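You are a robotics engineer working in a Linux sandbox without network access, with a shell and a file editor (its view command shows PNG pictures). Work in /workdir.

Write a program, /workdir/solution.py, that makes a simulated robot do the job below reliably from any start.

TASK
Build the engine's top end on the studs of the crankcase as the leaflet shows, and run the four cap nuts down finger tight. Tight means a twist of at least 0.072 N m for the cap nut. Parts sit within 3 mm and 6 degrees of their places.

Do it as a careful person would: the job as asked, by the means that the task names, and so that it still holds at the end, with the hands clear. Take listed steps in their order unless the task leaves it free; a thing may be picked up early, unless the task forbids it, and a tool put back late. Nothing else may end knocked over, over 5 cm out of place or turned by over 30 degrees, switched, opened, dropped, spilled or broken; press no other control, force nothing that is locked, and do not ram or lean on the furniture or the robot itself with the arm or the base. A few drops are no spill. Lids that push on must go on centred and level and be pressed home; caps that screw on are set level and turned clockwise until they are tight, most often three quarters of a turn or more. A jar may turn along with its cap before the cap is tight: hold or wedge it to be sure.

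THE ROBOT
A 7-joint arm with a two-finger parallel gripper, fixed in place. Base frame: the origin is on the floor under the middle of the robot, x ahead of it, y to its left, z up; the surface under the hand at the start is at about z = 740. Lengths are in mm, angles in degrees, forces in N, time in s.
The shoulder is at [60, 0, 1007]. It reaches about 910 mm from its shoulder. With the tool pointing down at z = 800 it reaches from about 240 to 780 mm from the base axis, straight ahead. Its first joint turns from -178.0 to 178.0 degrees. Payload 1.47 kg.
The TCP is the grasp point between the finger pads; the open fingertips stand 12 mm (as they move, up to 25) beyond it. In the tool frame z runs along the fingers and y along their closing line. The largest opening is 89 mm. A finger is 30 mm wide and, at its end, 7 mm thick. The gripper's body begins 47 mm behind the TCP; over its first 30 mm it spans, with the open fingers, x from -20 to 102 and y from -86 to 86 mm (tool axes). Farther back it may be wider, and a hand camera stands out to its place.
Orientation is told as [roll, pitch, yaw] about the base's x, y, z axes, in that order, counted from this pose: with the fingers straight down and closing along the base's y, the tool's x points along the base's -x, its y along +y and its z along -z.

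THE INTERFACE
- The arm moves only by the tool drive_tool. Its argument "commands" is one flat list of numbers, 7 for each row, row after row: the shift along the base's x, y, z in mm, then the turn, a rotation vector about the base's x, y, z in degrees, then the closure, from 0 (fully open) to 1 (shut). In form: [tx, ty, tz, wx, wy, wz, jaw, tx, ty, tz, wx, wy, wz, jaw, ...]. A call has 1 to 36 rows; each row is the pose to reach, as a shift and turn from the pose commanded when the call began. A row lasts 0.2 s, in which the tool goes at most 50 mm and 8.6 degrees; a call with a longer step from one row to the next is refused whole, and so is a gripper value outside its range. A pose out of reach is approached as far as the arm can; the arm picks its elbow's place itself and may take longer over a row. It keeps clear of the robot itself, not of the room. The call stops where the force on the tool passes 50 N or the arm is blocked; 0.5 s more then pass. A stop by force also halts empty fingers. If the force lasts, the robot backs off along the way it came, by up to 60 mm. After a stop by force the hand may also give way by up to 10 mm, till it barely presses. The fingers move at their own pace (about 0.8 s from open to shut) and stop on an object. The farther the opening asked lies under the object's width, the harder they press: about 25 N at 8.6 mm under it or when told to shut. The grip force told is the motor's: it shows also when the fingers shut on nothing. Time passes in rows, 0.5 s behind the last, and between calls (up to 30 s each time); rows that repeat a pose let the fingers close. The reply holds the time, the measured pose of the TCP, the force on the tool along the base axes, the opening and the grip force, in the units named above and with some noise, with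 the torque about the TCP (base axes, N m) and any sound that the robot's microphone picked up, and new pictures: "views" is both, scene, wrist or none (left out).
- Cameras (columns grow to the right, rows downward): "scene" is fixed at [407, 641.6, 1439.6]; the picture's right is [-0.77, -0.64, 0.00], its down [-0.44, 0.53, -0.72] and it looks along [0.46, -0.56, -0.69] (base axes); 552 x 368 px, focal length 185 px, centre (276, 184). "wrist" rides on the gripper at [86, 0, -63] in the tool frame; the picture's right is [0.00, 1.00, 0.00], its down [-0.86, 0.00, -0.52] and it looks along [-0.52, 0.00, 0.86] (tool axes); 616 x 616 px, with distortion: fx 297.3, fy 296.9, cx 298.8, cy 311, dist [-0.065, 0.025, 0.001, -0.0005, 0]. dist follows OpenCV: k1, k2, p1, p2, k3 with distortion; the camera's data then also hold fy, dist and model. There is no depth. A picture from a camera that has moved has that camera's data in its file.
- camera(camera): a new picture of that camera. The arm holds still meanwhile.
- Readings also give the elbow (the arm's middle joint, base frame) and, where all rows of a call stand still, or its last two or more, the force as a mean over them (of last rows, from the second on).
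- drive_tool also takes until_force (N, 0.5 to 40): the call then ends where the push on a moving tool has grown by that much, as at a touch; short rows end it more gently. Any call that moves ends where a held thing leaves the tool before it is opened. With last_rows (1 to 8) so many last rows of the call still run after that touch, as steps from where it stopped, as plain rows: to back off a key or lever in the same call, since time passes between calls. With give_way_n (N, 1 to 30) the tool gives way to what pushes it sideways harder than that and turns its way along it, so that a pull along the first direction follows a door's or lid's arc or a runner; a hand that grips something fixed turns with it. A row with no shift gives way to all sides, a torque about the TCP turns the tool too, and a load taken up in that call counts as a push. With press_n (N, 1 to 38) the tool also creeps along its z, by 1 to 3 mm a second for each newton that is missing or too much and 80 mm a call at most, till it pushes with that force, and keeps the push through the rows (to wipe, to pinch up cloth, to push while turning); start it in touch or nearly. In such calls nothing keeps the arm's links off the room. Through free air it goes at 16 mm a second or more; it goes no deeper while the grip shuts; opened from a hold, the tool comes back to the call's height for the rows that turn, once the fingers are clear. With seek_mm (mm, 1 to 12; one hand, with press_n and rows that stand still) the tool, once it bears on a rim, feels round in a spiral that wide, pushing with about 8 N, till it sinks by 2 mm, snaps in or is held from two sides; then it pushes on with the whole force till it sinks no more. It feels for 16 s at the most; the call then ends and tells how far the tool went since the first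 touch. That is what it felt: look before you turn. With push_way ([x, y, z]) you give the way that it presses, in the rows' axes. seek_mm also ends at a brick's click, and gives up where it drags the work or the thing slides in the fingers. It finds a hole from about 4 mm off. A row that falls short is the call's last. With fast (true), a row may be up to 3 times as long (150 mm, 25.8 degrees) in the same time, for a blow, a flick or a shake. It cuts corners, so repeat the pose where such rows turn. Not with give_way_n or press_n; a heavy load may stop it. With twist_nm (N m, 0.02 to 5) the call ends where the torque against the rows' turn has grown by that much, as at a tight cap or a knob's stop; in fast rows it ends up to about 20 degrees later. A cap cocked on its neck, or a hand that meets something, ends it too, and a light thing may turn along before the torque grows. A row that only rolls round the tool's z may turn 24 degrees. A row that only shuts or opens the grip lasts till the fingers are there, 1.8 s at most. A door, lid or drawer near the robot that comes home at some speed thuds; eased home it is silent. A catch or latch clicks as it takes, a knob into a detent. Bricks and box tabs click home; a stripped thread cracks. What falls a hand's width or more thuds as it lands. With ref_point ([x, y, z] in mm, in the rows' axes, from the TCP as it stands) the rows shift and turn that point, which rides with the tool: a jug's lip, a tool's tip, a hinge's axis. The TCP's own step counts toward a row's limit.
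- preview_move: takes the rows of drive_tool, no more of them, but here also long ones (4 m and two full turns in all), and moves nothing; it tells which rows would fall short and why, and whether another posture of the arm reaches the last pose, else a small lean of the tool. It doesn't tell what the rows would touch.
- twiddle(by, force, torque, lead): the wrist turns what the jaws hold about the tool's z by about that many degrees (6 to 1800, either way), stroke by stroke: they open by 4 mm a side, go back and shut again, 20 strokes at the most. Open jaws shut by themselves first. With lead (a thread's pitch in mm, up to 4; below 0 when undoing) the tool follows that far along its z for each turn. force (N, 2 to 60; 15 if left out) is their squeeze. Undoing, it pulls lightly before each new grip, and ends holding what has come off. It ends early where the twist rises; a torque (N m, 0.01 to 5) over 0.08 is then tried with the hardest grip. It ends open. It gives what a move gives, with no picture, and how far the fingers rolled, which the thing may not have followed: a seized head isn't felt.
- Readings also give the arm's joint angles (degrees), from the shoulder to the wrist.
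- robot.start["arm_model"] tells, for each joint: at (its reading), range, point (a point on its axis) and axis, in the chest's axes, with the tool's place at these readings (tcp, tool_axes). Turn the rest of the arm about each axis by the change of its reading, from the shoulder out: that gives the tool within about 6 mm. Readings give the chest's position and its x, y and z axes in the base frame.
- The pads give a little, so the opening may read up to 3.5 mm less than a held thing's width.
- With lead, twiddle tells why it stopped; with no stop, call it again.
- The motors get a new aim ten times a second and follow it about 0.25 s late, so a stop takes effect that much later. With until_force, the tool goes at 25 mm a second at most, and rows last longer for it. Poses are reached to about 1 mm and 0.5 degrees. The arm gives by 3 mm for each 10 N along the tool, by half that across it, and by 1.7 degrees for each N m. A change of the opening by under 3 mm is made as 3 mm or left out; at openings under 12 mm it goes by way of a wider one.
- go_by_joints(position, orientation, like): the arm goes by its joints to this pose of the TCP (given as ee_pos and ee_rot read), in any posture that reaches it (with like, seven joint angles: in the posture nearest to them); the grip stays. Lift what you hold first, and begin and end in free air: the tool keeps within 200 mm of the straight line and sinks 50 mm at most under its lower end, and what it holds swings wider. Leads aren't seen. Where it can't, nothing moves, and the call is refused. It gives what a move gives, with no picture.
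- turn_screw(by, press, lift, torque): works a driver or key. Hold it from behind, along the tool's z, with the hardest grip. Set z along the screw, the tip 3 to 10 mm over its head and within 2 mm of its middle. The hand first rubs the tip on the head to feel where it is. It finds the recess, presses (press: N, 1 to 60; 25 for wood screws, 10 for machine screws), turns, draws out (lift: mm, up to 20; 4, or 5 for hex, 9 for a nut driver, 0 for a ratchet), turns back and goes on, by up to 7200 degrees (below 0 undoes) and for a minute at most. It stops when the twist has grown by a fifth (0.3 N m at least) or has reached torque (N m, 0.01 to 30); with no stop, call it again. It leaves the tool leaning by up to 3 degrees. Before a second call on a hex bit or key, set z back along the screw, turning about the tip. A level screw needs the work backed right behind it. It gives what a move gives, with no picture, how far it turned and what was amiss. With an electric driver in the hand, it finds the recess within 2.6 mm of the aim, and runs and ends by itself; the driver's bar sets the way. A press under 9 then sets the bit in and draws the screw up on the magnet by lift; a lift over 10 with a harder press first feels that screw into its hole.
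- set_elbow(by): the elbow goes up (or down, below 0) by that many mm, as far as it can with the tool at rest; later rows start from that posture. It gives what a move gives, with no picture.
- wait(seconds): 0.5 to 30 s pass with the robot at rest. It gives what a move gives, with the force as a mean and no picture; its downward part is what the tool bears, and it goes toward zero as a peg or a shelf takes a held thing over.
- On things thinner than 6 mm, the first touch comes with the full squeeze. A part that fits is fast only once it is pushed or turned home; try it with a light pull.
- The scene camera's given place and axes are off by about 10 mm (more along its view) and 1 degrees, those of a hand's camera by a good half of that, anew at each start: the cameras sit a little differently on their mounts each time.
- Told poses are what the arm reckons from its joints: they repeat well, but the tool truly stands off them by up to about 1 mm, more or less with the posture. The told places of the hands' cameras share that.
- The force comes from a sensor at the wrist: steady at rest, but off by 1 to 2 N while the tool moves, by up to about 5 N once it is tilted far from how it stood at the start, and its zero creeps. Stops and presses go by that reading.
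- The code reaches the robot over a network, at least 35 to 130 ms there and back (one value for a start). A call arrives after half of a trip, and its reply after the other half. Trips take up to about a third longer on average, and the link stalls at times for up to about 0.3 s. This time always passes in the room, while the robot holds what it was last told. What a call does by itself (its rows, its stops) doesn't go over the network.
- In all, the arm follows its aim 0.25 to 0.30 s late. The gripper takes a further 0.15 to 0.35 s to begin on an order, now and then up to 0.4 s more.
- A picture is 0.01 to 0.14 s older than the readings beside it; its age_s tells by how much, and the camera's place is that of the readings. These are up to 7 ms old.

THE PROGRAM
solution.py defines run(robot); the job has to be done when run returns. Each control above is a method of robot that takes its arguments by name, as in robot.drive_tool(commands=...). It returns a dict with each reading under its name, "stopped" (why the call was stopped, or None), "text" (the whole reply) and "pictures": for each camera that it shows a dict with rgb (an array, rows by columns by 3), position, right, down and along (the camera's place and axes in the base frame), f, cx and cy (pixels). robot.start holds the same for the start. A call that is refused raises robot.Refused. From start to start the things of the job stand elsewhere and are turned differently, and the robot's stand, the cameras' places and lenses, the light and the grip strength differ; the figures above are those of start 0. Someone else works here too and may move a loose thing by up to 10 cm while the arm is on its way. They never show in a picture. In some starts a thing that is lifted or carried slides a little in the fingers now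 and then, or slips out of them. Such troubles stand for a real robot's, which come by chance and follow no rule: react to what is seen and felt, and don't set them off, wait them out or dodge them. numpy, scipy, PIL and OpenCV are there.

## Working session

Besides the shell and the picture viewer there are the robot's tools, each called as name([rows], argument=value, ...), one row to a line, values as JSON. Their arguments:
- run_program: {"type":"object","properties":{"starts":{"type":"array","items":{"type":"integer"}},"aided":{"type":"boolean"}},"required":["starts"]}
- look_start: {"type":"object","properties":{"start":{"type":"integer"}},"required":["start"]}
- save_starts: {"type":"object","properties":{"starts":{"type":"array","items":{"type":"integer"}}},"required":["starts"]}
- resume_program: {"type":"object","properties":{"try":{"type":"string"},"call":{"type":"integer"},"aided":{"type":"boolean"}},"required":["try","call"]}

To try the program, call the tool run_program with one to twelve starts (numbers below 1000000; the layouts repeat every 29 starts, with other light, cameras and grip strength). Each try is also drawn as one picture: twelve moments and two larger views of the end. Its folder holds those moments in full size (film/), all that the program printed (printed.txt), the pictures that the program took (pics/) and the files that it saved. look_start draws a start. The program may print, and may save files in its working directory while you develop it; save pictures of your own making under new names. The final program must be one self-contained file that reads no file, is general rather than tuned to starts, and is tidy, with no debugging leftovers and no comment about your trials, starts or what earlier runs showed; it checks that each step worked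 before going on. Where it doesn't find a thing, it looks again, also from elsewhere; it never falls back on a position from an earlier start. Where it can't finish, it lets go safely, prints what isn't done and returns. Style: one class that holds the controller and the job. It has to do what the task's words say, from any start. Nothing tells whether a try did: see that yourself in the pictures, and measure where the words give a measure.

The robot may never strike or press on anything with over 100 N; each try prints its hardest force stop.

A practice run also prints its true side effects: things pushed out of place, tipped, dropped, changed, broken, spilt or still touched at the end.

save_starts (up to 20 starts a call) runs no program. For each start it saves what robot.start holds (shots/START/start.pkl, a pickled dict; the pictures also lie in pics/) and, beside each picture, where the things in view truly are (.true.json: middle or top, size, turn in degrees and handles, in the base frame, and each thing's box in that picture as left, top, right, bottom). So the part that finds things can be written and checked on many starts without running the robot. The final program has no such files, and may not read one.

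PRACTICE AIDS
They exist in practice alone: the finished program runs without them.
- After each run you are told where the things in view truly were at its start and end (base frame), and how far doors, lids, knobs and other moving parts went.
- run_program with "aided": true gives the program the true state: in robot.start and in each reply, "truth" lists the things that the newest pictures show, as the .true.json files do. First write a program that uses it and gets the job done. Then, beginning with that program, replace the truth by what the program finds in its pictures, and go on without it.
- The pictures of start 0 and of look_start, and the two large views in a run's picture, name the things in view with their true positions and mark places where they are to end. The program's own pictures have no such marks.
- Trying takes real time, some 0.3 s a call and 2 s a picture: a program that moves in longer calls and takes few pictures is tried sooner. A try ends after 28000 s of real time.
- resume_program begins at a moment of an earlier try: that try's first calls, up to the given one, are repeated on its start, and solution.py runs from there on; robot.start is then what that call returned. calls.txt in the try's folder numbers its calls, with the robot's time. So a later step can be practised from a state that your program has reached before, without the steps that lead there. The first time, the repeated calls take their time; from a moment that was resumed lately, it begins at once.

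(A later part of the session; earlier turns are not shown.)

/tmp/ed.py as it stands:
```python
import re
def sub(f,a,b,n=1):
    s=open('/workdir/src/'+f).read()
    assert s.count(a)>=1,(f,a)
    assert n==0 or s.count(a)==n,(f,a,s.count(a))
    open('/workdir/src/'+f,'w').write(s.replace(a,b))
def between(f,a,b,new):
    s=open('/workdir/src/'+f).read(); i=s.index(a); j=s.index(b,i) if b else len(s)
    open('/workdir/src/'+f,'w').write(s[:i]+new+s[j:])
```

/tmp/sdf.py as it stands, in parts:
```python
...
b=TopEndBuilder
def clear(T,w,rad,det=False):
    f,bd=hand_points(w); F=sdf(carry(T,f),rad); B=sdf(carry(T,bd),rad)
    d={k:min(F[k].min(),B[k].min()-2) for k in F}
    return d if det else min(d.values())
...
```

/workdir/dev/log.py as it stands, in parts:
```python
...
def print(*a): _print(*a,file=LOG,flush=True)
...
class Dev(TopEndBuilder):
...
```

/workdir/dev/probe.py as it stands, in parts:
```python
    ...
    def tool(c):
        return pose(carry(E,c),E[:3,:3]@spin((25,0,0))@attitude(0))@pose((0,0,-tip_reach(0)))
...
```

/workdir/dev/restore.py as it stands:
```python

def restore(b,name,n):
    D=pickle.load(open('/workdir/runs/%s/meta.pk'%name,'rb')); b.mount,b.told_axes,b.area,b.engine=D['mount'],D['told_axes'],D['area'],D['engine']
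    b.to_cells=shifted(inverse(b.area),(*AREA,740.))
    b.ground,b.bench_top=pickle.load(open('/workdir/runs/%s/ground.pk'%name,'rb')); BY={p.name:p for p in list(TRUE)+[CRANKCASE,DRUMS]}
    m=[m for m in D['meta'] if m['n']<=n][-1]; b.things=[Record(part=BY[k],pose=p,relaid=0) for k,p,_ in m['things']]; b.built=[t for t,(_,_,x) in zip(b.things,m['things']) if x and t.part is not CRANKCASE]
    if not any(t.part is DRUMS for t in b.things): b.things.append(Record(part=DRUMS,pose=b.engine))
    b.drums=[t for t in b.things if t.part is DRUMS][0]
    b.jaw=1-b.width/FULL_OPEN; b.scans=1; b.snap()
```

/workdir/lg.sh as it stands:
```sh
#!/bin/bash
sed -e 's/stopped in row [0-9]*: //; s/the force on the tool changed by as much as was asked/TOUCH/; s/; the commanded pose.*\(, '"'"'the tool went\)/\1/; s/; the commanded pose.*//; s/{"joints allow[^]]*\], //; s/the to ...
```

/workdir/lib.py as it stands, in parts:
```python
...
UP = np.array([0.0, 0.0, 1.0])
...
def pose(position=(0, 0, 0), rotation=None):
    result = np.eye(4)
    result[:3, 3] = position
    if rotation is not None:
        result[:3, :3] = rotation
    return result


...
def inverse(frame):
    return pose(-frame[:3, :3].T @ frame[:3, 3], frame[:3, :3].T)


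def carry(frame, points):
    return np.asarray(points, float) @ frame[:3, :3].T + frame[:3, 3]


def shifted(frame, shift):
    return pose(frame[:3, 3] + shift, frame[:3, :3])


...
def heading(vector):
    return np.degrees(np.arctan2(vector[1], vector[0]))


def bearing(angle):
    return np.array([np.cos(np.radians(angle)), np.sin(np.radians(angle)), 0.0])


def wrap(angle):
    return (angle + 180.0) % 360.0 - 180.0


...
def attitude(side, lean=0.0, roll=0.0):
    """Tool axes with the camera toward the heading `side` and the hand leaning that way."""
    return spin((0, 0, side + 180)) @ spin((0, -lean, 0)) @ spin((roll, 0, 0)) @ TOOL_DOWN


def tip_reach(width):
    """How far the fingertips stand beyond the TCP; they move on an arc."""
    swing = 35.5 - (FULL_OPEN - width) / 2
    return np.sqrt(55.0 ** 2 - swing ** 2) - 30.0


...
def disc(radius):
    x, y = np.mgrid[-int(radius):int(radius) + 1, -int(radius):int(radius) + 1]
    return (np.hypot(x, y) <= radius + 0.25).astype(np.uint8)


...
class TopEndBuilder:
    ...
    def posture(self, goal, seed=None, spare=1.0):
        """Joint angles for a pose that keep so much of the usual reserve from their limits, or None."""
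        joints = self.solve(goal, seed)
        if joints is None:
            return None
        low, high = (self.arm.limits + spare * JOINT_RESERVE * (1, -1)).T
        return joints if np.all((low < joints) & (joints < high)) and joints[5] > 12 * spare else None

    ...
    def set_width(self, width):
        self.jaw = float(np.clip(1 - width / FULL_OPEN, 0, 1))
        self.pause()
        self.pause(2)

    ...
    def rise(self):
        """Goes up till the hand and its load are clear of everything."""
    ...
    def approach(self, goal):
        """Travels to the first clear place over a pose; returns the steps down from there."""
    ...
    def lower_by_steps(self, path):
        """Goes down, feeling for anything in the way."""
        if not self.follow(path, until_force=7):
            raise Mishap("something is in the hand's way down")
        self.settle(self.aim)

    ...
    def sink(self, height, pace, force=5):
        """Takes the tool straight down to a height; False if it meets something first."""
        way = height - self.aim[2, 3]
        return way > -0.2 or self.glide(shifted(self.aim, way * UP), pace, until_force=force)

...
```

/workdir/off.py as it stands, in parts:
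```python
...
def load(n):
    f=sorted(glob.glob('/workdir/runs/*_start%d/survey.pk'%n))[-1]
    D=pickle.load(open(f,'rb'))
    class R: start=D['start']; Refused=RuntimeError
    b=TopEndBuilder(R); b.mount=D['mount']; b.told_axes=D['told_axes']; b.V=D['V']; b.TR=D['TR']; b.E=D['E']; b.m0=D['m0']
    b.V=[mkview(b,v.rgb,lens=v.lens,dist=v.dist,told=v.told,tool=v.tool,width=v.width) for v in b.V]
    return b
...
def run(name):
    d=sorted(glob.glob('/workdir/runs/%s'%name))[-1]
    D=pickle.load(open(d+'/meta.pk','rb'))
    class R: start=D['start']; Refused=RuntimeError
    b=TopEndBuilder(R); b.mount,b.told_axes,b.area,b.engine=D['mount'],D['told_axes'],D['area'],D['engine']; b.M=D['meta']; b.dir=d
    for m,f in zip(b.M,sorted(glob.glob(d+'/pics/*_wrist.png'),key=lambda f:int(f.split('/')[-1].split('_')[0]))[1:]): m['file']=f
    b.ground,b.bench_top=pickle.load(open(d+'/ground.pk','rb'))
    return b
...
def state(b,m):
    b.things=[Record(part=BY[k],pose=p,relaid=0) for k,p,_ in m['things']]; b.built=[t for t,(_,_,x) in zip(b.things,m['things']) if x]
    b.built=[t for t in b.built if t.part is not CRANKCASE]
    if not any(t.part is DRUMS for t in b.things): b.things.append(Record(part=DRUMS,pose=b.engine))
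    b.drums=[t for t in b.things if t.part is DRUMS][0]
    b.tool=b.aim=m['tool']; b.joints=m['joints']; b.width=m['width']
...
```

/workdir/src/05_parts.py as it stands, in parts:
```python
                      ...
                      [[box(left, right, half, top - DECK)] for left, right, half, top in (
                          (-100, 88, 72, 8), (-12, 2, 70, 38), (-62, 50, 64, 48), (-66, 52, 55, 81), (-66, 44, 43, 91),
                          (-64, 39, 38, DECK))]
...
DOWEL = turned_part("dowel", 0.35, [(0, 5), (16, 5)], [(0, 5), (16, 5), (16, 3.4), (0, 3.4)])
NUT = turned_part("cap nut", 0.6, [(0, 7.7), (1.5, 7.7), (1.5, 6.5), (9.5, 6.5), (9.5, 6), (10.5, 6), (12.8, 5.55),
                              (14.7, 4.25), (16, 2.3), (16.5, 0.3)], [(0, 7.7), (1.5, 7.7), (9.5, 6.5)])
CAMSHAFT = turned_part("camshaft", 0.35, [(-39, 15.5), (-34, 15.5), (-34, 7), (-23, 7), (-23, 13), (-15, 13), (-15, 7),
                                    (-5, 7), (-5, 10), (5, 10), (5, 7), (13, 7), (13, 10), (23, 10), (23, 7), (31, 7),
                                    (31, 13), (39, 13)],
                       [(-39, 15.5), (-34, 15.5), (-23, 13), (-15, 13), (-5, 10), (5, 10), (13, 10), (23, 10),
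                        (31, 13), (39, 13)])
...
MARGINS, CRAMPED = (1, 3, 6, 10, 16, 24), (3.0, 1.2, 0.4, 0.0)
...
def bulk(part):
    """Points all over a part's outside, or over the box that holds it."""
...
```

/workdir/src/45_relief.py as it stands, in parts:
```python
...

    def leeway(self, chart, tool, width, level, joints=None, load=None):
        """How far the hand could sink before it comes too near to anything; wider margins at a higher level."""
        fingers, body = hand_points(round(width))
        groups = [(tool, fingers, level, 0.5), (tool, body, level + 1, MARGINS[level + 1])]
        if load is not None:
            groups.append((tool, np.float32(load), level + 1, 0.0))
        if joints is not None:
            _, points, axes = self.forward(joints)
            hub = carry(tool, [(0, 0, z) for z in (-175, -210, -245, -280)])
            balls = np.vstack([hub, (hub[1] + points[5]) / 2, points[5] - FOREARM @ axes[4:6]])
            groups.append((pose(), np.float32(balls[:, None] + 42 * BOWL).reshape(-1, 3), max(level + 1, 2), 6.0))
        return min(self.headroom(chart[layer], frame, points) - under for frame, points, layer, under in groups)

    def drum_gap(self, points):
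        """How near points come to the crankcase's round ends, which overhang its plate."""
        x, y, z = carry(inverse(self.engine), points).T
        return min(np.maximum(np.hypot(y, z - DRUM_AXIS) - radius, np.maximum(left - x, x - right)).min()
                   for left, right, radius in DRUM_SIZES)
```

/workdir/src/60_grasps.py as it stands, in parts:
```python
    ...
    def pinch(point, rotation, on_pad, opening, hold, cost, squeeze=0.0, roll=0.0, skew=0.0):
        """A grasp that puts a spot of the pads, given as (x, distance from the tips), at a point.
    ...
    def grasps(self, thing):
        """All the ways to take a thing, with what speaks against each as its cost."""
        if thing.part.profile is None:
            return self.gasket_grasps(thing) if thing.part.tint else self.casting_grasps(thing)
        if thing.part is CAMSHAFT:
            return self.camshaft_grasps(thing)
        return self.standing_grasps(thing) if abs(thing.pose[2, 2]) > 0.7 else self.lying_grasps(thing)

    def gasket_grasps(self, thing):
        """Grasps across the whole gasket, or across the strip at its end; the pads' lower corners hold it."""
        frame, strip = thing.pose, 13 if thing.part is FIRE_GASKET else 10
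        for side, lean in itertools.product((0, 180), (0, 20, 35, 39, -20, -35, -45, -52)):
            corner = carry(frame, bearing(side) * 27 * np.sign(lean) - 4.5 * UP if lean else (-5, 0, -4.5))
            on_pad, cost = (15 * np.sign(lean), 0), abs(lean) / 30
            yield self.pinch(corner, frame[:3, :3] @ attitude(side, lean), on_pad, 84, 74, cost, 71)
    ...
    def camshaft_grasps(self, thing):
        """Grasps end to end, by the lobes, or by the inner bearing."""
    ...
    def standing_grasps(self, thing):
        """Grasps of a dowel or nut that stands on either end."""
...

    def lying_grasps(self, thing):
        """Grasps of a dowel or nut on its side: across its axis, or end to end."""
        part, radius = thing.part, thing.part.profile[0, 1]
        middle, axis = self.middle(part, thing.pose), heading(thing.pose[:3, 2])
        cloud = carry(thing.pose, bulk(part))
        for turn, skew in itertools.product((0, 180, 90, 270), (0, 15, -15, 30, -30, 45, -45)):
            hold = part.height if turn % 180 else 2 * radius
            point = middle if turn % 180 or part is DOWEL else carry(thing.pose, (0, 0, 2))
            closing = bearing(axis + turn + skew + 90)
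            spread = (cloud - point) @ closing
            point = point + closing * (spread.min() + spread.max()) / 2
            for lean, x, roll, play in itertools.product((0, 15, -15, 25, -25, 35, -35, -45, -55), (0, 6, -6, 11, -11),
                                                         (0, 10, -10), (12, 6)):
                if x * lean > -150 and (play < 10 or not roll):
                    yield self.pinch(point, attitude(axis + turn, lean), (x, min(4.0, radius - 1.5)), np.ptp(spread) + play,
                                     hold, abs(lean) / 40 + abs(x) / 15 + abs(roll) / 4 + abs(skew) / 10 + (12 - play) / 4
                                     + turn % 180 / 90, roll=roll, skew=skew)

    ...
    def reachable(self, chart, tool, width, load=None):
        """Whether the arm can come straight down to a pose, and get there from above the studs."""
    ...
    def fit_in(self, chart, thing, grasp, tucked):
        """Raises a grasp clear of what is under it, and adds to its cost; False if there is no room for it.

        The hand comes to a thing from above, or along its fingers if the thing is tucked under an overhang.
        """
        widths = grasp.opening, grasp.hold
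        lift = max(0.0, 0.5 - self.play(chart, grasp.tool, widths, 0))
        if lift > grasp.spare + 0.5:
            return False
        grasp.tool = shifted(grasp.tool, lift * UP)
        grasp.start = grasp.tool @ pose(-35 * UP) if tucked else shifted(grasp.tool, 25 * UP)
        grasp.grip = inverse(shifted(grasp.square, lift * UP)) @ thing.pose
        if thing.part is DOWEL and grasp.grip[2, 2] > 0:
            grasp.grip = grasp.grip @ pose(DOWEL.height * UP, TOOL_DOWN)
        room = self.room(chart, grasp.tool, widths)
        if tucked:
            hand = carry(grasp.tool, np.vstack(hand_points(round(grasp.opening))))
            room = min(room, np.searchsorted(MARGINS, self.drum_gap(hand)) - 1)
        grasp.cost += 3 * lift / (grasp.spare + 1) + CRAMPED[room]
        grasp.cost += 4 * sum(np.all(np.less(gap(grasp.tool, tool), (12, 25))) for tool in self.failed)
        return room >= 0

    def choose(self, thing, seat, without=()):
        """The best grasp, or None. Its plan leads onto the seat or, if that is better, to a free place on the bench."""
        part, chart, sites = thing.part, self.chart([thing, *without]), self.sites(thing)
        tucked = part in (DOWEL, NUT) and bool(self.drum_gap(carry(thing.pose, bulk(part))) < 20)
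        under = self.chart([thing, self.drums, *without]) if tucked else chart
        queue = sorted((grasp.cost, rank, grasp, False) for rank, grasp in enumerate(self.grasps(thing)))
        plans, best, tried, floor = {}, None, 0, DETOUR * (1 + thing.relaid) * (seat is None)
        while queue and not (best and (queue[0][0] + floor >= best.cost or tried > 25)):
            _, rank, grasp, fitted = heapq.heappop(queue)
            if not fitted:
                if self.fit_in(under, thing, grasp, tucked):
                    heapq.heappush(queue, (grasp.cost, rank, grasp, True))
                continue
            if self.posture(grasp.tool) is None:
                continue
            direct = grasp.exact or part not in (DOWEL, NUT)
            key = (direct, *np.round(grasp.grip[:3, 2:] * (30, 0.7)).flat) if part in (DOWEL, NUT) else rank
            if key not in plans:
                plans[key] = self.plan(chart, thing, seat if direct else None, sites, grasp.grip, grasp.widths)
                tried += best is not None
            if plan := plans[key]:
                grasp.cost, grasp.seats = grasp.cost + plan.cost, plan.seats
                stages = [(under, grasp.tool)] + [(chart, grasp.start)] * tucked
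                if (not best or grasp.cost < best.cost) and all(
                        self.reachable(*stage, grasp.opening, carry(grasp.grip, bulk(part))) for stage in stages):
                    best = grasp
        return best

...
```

View /workdir/v/a.png

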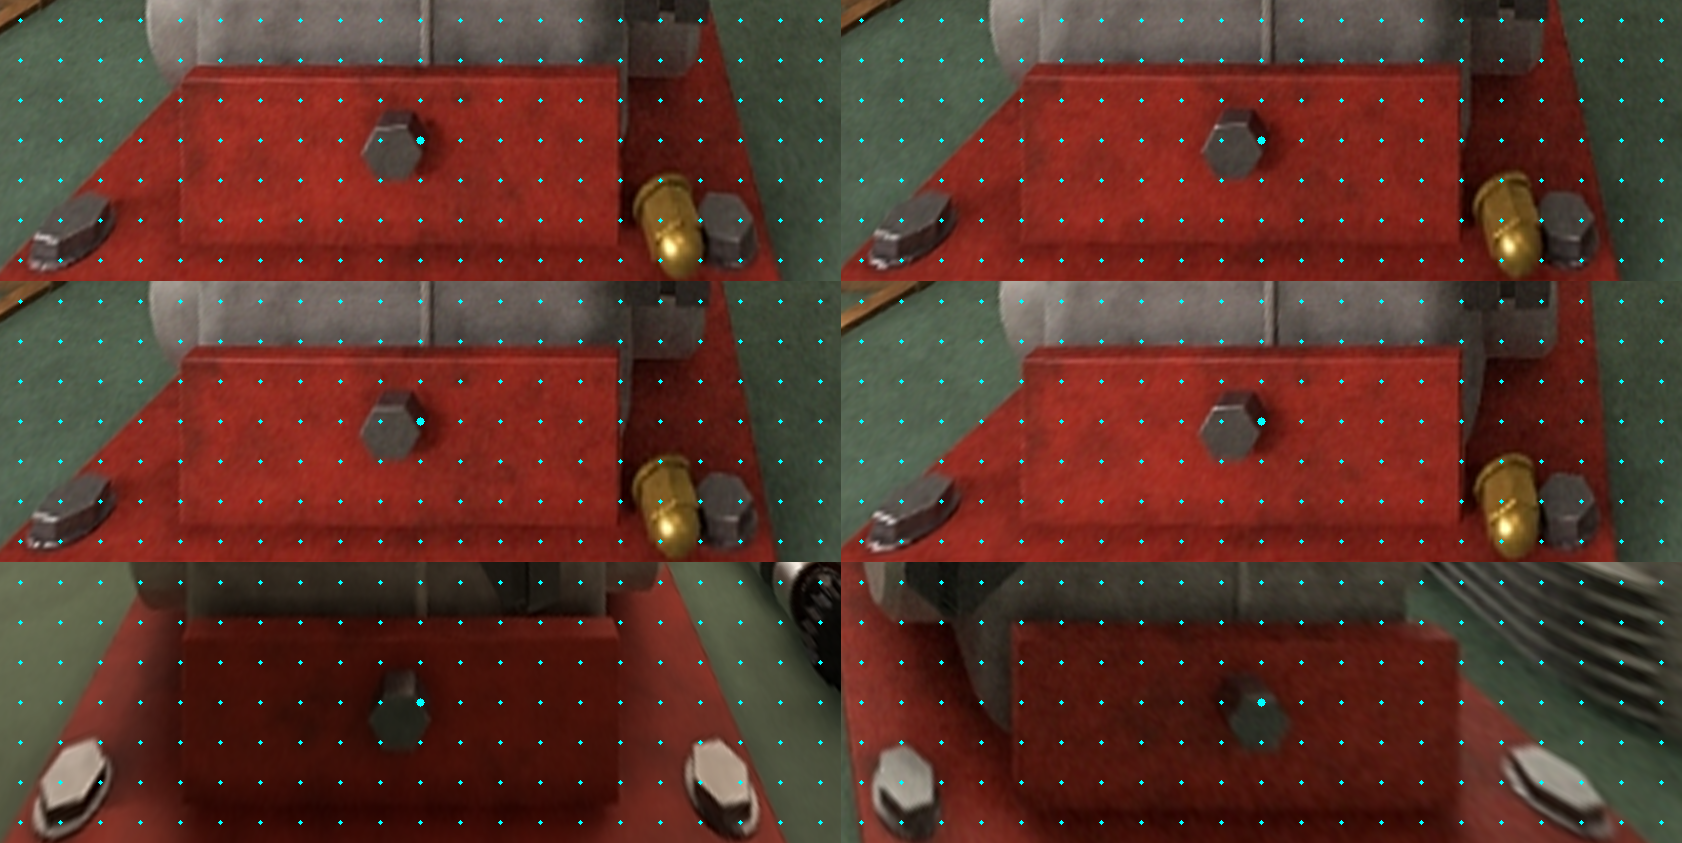

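```bash
cd /workdir; cat > /tmp/e1.py <<'E'
import sys; sys.path.insert(0,'/tmp')
from ed import *
sub('05_parts.py','(-12, 2, 70, 38), (-62, 50, 64, 48)','(-13, 2, 69, 43), (-60, 50, 62, 50)')
sub('60_grasps.py','''        if thing.part is CAMSHAFT:
            return self.camshaft_grasps(thing)
        return self.standing_grasps(thing) if abs(thing.pose[2, 2]) > 0.7 else self.lying_grasps(thing)
''','''        if thing.part is CAMSHAFT:
            return self.camshaft_grasps(thing)
        if abs(thing.pose[2, 2]) < 0.7:
            return self.lying_grasps(thing)
        return itertools.chain(self.standing_grasps(thing), self.corner_grasps(thing) if self.tucked(thing) else ())

    def tucked(self, thing):
        """Whether a small thing is in one of the corners under the crankcase's round ends."""
        return thing.part in (DOWEL, NUT) and bool(self.drum_gap(carry(thing.pose, bulk(thing.part))) < 28)
''')
sub('60_grasps.py','''    def lying_grasps(''','''    def corner_grasps(self, thing):
        """Grasps of a standing dowel or nut with no more than a corner of the pads past its axis."""
        part, upright = thing.part, thing.pose[2, 2] > 0
        foot = carry(thing.pose, (0, 0, 0 if upright else part.height))
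        key, hold = (11.5, 10) if part is DOWEL else (6.5, 13) if upright else (12, 15.5)
        for side, end, lean, roll, past, play in itertools.product(range(0, 360, 5), (1, -1), range(0, 25, 6), (0, 8, -8),
                                                                   (1.5, 3), (7, 4.5)):
            grasp = self.pinch(foot + key * UP - end * past * bearing(side), attitude(side, end * lean), (-15 * end, 0),
                               hold + play, hold, 9 - past - play / 4 + abs(roll) / 8, roll=roll)
            grasp.spare, grasp.exact = 1.5, False
            yield grasp

    def lying_grasps(''')
sub('60_grasps.py','np.searchsorted(MARGINS, self.drum_gap(hand)) - 1)','np.searchsorted((-0.7, 0.5, 1.5, 3), self.drum_gap(hand)) - 1)')
sub('60_grasps.py','''        tucked = part in (DOWEL, NUT) and bool(self.drum_gap(carry(thing.pose, bulk(part))) < 20)
        under = self.chart([thing, self.drums, *without]) if tucked else chart
''','''        tucked = self.tucked(thing)
        under = self.close_chart([thing, self.drums, *without]) if tucked else chart
''')
sub('45_relief.py','''    def leeway(''','''    def close_chart(self, without):
        """A chart for going in by feel: its first layer lets the fingers brush what they pass."""
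        relief = self.relief(without)
        return [cv2.erode(relief, disc(1)), relief] + self.chart(without)

    def leeway(''')
E
python3 /tmp/e1.py && ./mk.sh; cat > /tmp/a.py <<'E'
import sys; sys.path.insert(0,'/tmp')
from off import *
from sdf import clear
n=int(sys.argv[1]); b=run('033_start%d'%n)
m=[m for m in b.M if m['tag']=='locate'][2]; m0=[m for m in b.M if m['tag']=='locate'][0]; state(b,m0)
t=min((t for t in b.things if t.part in(NUT,DOWEL)),key=lambda t:b.drum_gap(carry(t.pose,bulk(t.part))))
print(t.part.name,carry(inverse(b.engine),t.pose[:3,3]),b.drum_gap(carry(t.pose,bulk(t.part))))
chart=b.chart([t]); under=b.close_chart([t,b.drums]); k=[0,0,0,0,0]; ok=[]; t0=time.time()
E=shifted(inverse(b.engine),100*UP)
for g in b.grasps(t):
    k[0]+=1
    if b.fit_in(under,t,g,True):
        k[2]+=1
        r=(b.posture(g.tool) is not None,b.reachable(under,g.tool,g.opening),b.reachable(chart,g.start,g.opening))
        ok.append((round(g.cost,1),np.degrees(np.arcsin(g.tool[2,:2])),round(wrap(heading(g.tool[:3,0])-heading(b.engine[:3,0]))),g.opening,r,round(b.play(chart,g.start,(g.opening,),0)),round(clear(E@g.tool,round(g.opening),0),1)))
print(k,time.time()-t0)
for o in sorted(ok,key=first)[:10]: print(*o)
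t0=time.time(); g=b.choose(t,None); print(g and g.cost,time.time()-t0)
E
python3 /tmp/a.py 1; python3 /tmp/a.py 18
```

```text
cap nut [ 63.72 -51.22 -91.5 ] 19.94305183589867
[14544, 0, 2, 0, 0] 1.712860107421875
9.2 [0. 0.] -35 20 (True, True, False) -105 -2.0
9.8 [0. 0.] -35 17.5 (True, True, False) -105 -2.0
None 1.859910011291504
dowel [-73.81  46.82 -91.61] 11.146177938654539
[14544, 0, 1, 0, 0] 1.8490829467773438
12.8 [-12.    -7.82] 140 14.5 (True, True, True) 37 -0.3
19.792138671875 1.9480719566345215
```

```bash
cd /workdir; cat > /tmp/e1.py <<'E'
import sys; sys.path.insert(0,'/tmp')
from ed import *
sub('60_grasps.py','grasp.spare, grasp.exact = 1.5, False','grasp.spare, grasp.exact = 2.5, False')
E
python3 /tmp/e1.py; cat >> dev/restore.py <<'E'
def which(robot,runs):
    import glob
    for f in sorted(glob.glob('/workdir/runs/%s_start*/meta.pk'%runs)):
        if np.allclose(pickle.load(open(f,'rb'))['start']['ee_pos'],robot.start['ee_pos'],atol=.5): return f.split('/')[-2]
E
cat > dev/x.py <<'E'
def run(robot):
    cv2.setNumThreads(1); b=Dev(robot); name=which(robot,'033'); print(name)
    try:
        restore(b,name,46)
        b.set_width(0)
        for x,y in ((76,60),(-88,-60)):
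            T=b.engine@pose((x+np.sign(x)*13,y+np.sign(y)*5,-86+tip_reach(0)+6),attitude(0 if x>0 else 180,0))
            T=b.engine@pose((x+np.sign(x)*2,y+np.sign(y)*2,-86+6),attitude(0 if x>0 else 180,20))@pose((15,0,-tip_reach(0)))
            T=b.engine@pose((x+np.sign(x)*2,y+np.sign(y)*4,-86+6),attitude(45*np.sign(y) if x>0 else 180-45*np.sign(y),-20 if 0 else 25))@pose((-15,0,-tip_reach(0)))
            if b.leeway(b.chart(),T,0,0)<0 or not b.reachable(b.chart(),T,0):
                T=b.engine@pose((x,y,-86+6),attitude(heading((np.sign(x),np.sign(y))),5))@pose((13,0,-tip_reach(0)))
            print(b.leeway(b.chart(),T,0,0),b.reachable(b.chart(),T,0))
            if b.leeway(b.chart(),T,0,0)>0 and b.reachable(b.chart(),T,0):
                b.lower_by_steps(b.approach(T)); b.sink(T[2,3]-16,1,2.5); print('bolt: sank',T[2,3]-b.tool[2,3],'model',b.leeway(b.chart(),T,0,0)+.5); b.rise()
    except Exception: print(traceback.format_exc())
E
./mk.sh log.py restore.py x.py; python3 /tmp/a.py 1; python3 /tmp/a.py 18
```

```text
cap nut [ 63.72 -51.22 -91.5 ] 19.94305183589867
[14544, 0, 33, 0, 0] 2.191370725631714
7.9 [-6.  0.] -35 17.5 (True, True, True) 41 0.7
8.0 [-6.  0.] -40 20 (True, True, True) 36 1.3
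8.0 [-6.  0.] -35 20 (True, True, True) 41 1.7
8.3 [-6.  0.] -40 17.5 (True, True, True) 36 1.1
8.6 [-6.  0.] -40 17.5 (True, True, True) 35 1.3
8.6 [-6.  0.] -35 17.5 (True, True, True) 39 1.4
9.1 [0. 0.] -35 20 (True, True, False) -105 -2.0
9.1 [-6.  0.] -35 20 (True, True, True) 41 0.5
9.3 [-6.   -7.96] -40 17.5 (True, True, True) 35 0.4
9.4 [-6.  0.] -30 17.5 (True, True, True) 36 0.6
14.9622314453125 1.7852413654327393
dowel [-73.81  46.82 -91.61] 11.146177938654539
[14544, 0, 3, 0, 0] 1.8892338275909424
11.2 [-18.   0.] 140 17 (True, True, True) 38 -0.6
11.9 [-18.   0.] 140 14.5 (True, True, True) 36 -0.6
12.1 [-12.    -7.82] 140 14.5 (True, True, True) 37 -0.3
18.246083286830356 1.9455769062042236
```

run_program(starts=[1], aided=true)

```text
start 1: the program ran to its end; ended at 49 s after 25 calls; force stops 0; side effects: none; picture: runs/034_start1/film.png
truly, at the start (base frame, mm): new cylinder barrel middle [359.0, -423.0, 778.0], turned -6.0 degrees; new cylinder head middle [636.0, -393.0, 766.0], turned -122.0 degrees; finned cam cover middle [668.0, -108.0, 752.0], turned 49.0 degrees; base gasket middle [389.0, 115.0, 753.0], turned -91.0 degrees; fire ring gasket middle [501.0, 114.0, 753.0], turned -91.0 degrees; cover gasket middle [613.0, 112.0, 753.0], turned -91.0 degrees; hollow dowel middle [677.0, -7.0, 748.0], turned -45.0 degrees; hollow dowel middle [451.0, -104.0, 748.0], turned -145.0 degrees; hollow dowel middle [498.0, -400.0, 748.0], turned -20.0 degrees; hollow dowel middle [560.0, -299.0, 748.0], turned 106.0 degrees; new camshaft middle [475.0, -462.0, 755.0], turned -130.0 degrees; cap nut middle [479.0, -214.0, 756.0], turned 78.0 degrees; cap nut middle [606.0, 136.0, 748.0], turned -157.0 degrees; cap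 nut middle [625.0, -269.0, 748.0], turned 177.0 degrees; cap nut middle [391.0, 193.0, 748.0], turned -8.0 degrees; dowel block middle [380.0, -143.0, 749.0], turned -90.0 degrees
truly, at the end (base frame, mm): new cylinder barrel middle [359.0, -423.0, 778.0], turned -6.0 degrees; new cylinder head middle [636.0, -393.0, 766.0], turned -122.0 degrees; finned cam cover middle [668.0, -108.0, 752.0], turned 49.0 degrees; base gasket middle [389.0, 115.0, 753.0], turned -91.0 degrees; fire ring gasket middle [501.0, 114.0, 753.0], turned -91.0 degrees; cover gasket middle [613.0, 112.0, 753.0], turned -91.0 degrees; hollow dowel middle [677.0, -7.0, 748.0], turned -45.0 degrees; hollow dowel middle [451.0, -104.0, 748.0], turned -145.0 degrees; hollow dowel middle [498.0, -400.0, 748.0], turned -20.0 degrees; new camshaft middle [475.0, -462.0, 755.0], turned -130.0 degrees; cap nut middle [479.0, -214.0, 756.0], turned 78.0 degrees; cap nut middle [625.0, -269.0, 748.0], turned 177.0 degrees; dowel block middle [380.0, -143.0, 749.0], turned -90.0 degrees; gasket rest middle [501.0, 113.0, 746.0], turned -91.0 degrees
```

```bash
cd /workdir; cat > last.sh <<'E'
#!/bin/bash
r=$(ls /workdir/runs | tail -1 | cut -d_ -f1)
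for d in /workdir/runs/${r}_*; do echo "#### $(basename $d)"; /workdir/lg.sh $d/log.txt | cut -c1-${1:-130}; done
E
./last.sh
```

```text
#### 034_start1
033_start1
5.123046875 True
      #11 drive z783.0 F[-0.3, -0.9, 1.2] w0.0 TOUCH
bolt: sank 5.340015476310441 model 5.623046875
4.5262451171875 True
      #23 drive z778.0 F[-0.2, 0.1, -0.1] w0.0 TOUCH
bolt: sank 5.049733563822997 model 5.0262451171875
```

```bash
cd /workdir; wc -l src/*.py dev/*.py; ls runs | tail -20; df -h . | tail -1
```

```text
   194 src/00_head.py
   137 src/05_parts.py
    27 src/10_init.py
   117 src/20_motion.py
   118 src/30_camera.py
    90 src/40_edges.py
    91 src/45_relief.py
   247 src/50_finding.py
    97 src/55_travel.py
   136 src/57_looking.py
   261 src/60_grasps.py
   107 src/65_dragging.py
   157 src/70_handling.py
   158 src/80_job.py
    21 dev/arm.py
     7 dev/e1.py
   101 dev/log.py
    38 dev/probe.py
    13 dev/restore.py
    48 dev/survey.py
    15 dev/x.py
  2180 total
032_start14
032_start17
032_start18
032_start2
032_start4
032_start5
032_start6
032_start7
032_start8
033_start1
033_start10
033_start12
033_start14
033_start17
033_start18
033_start2
033_start4
033_start5
033_start8
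034_start1
/dev/vda        252G  4.3G   77G   6% /
```

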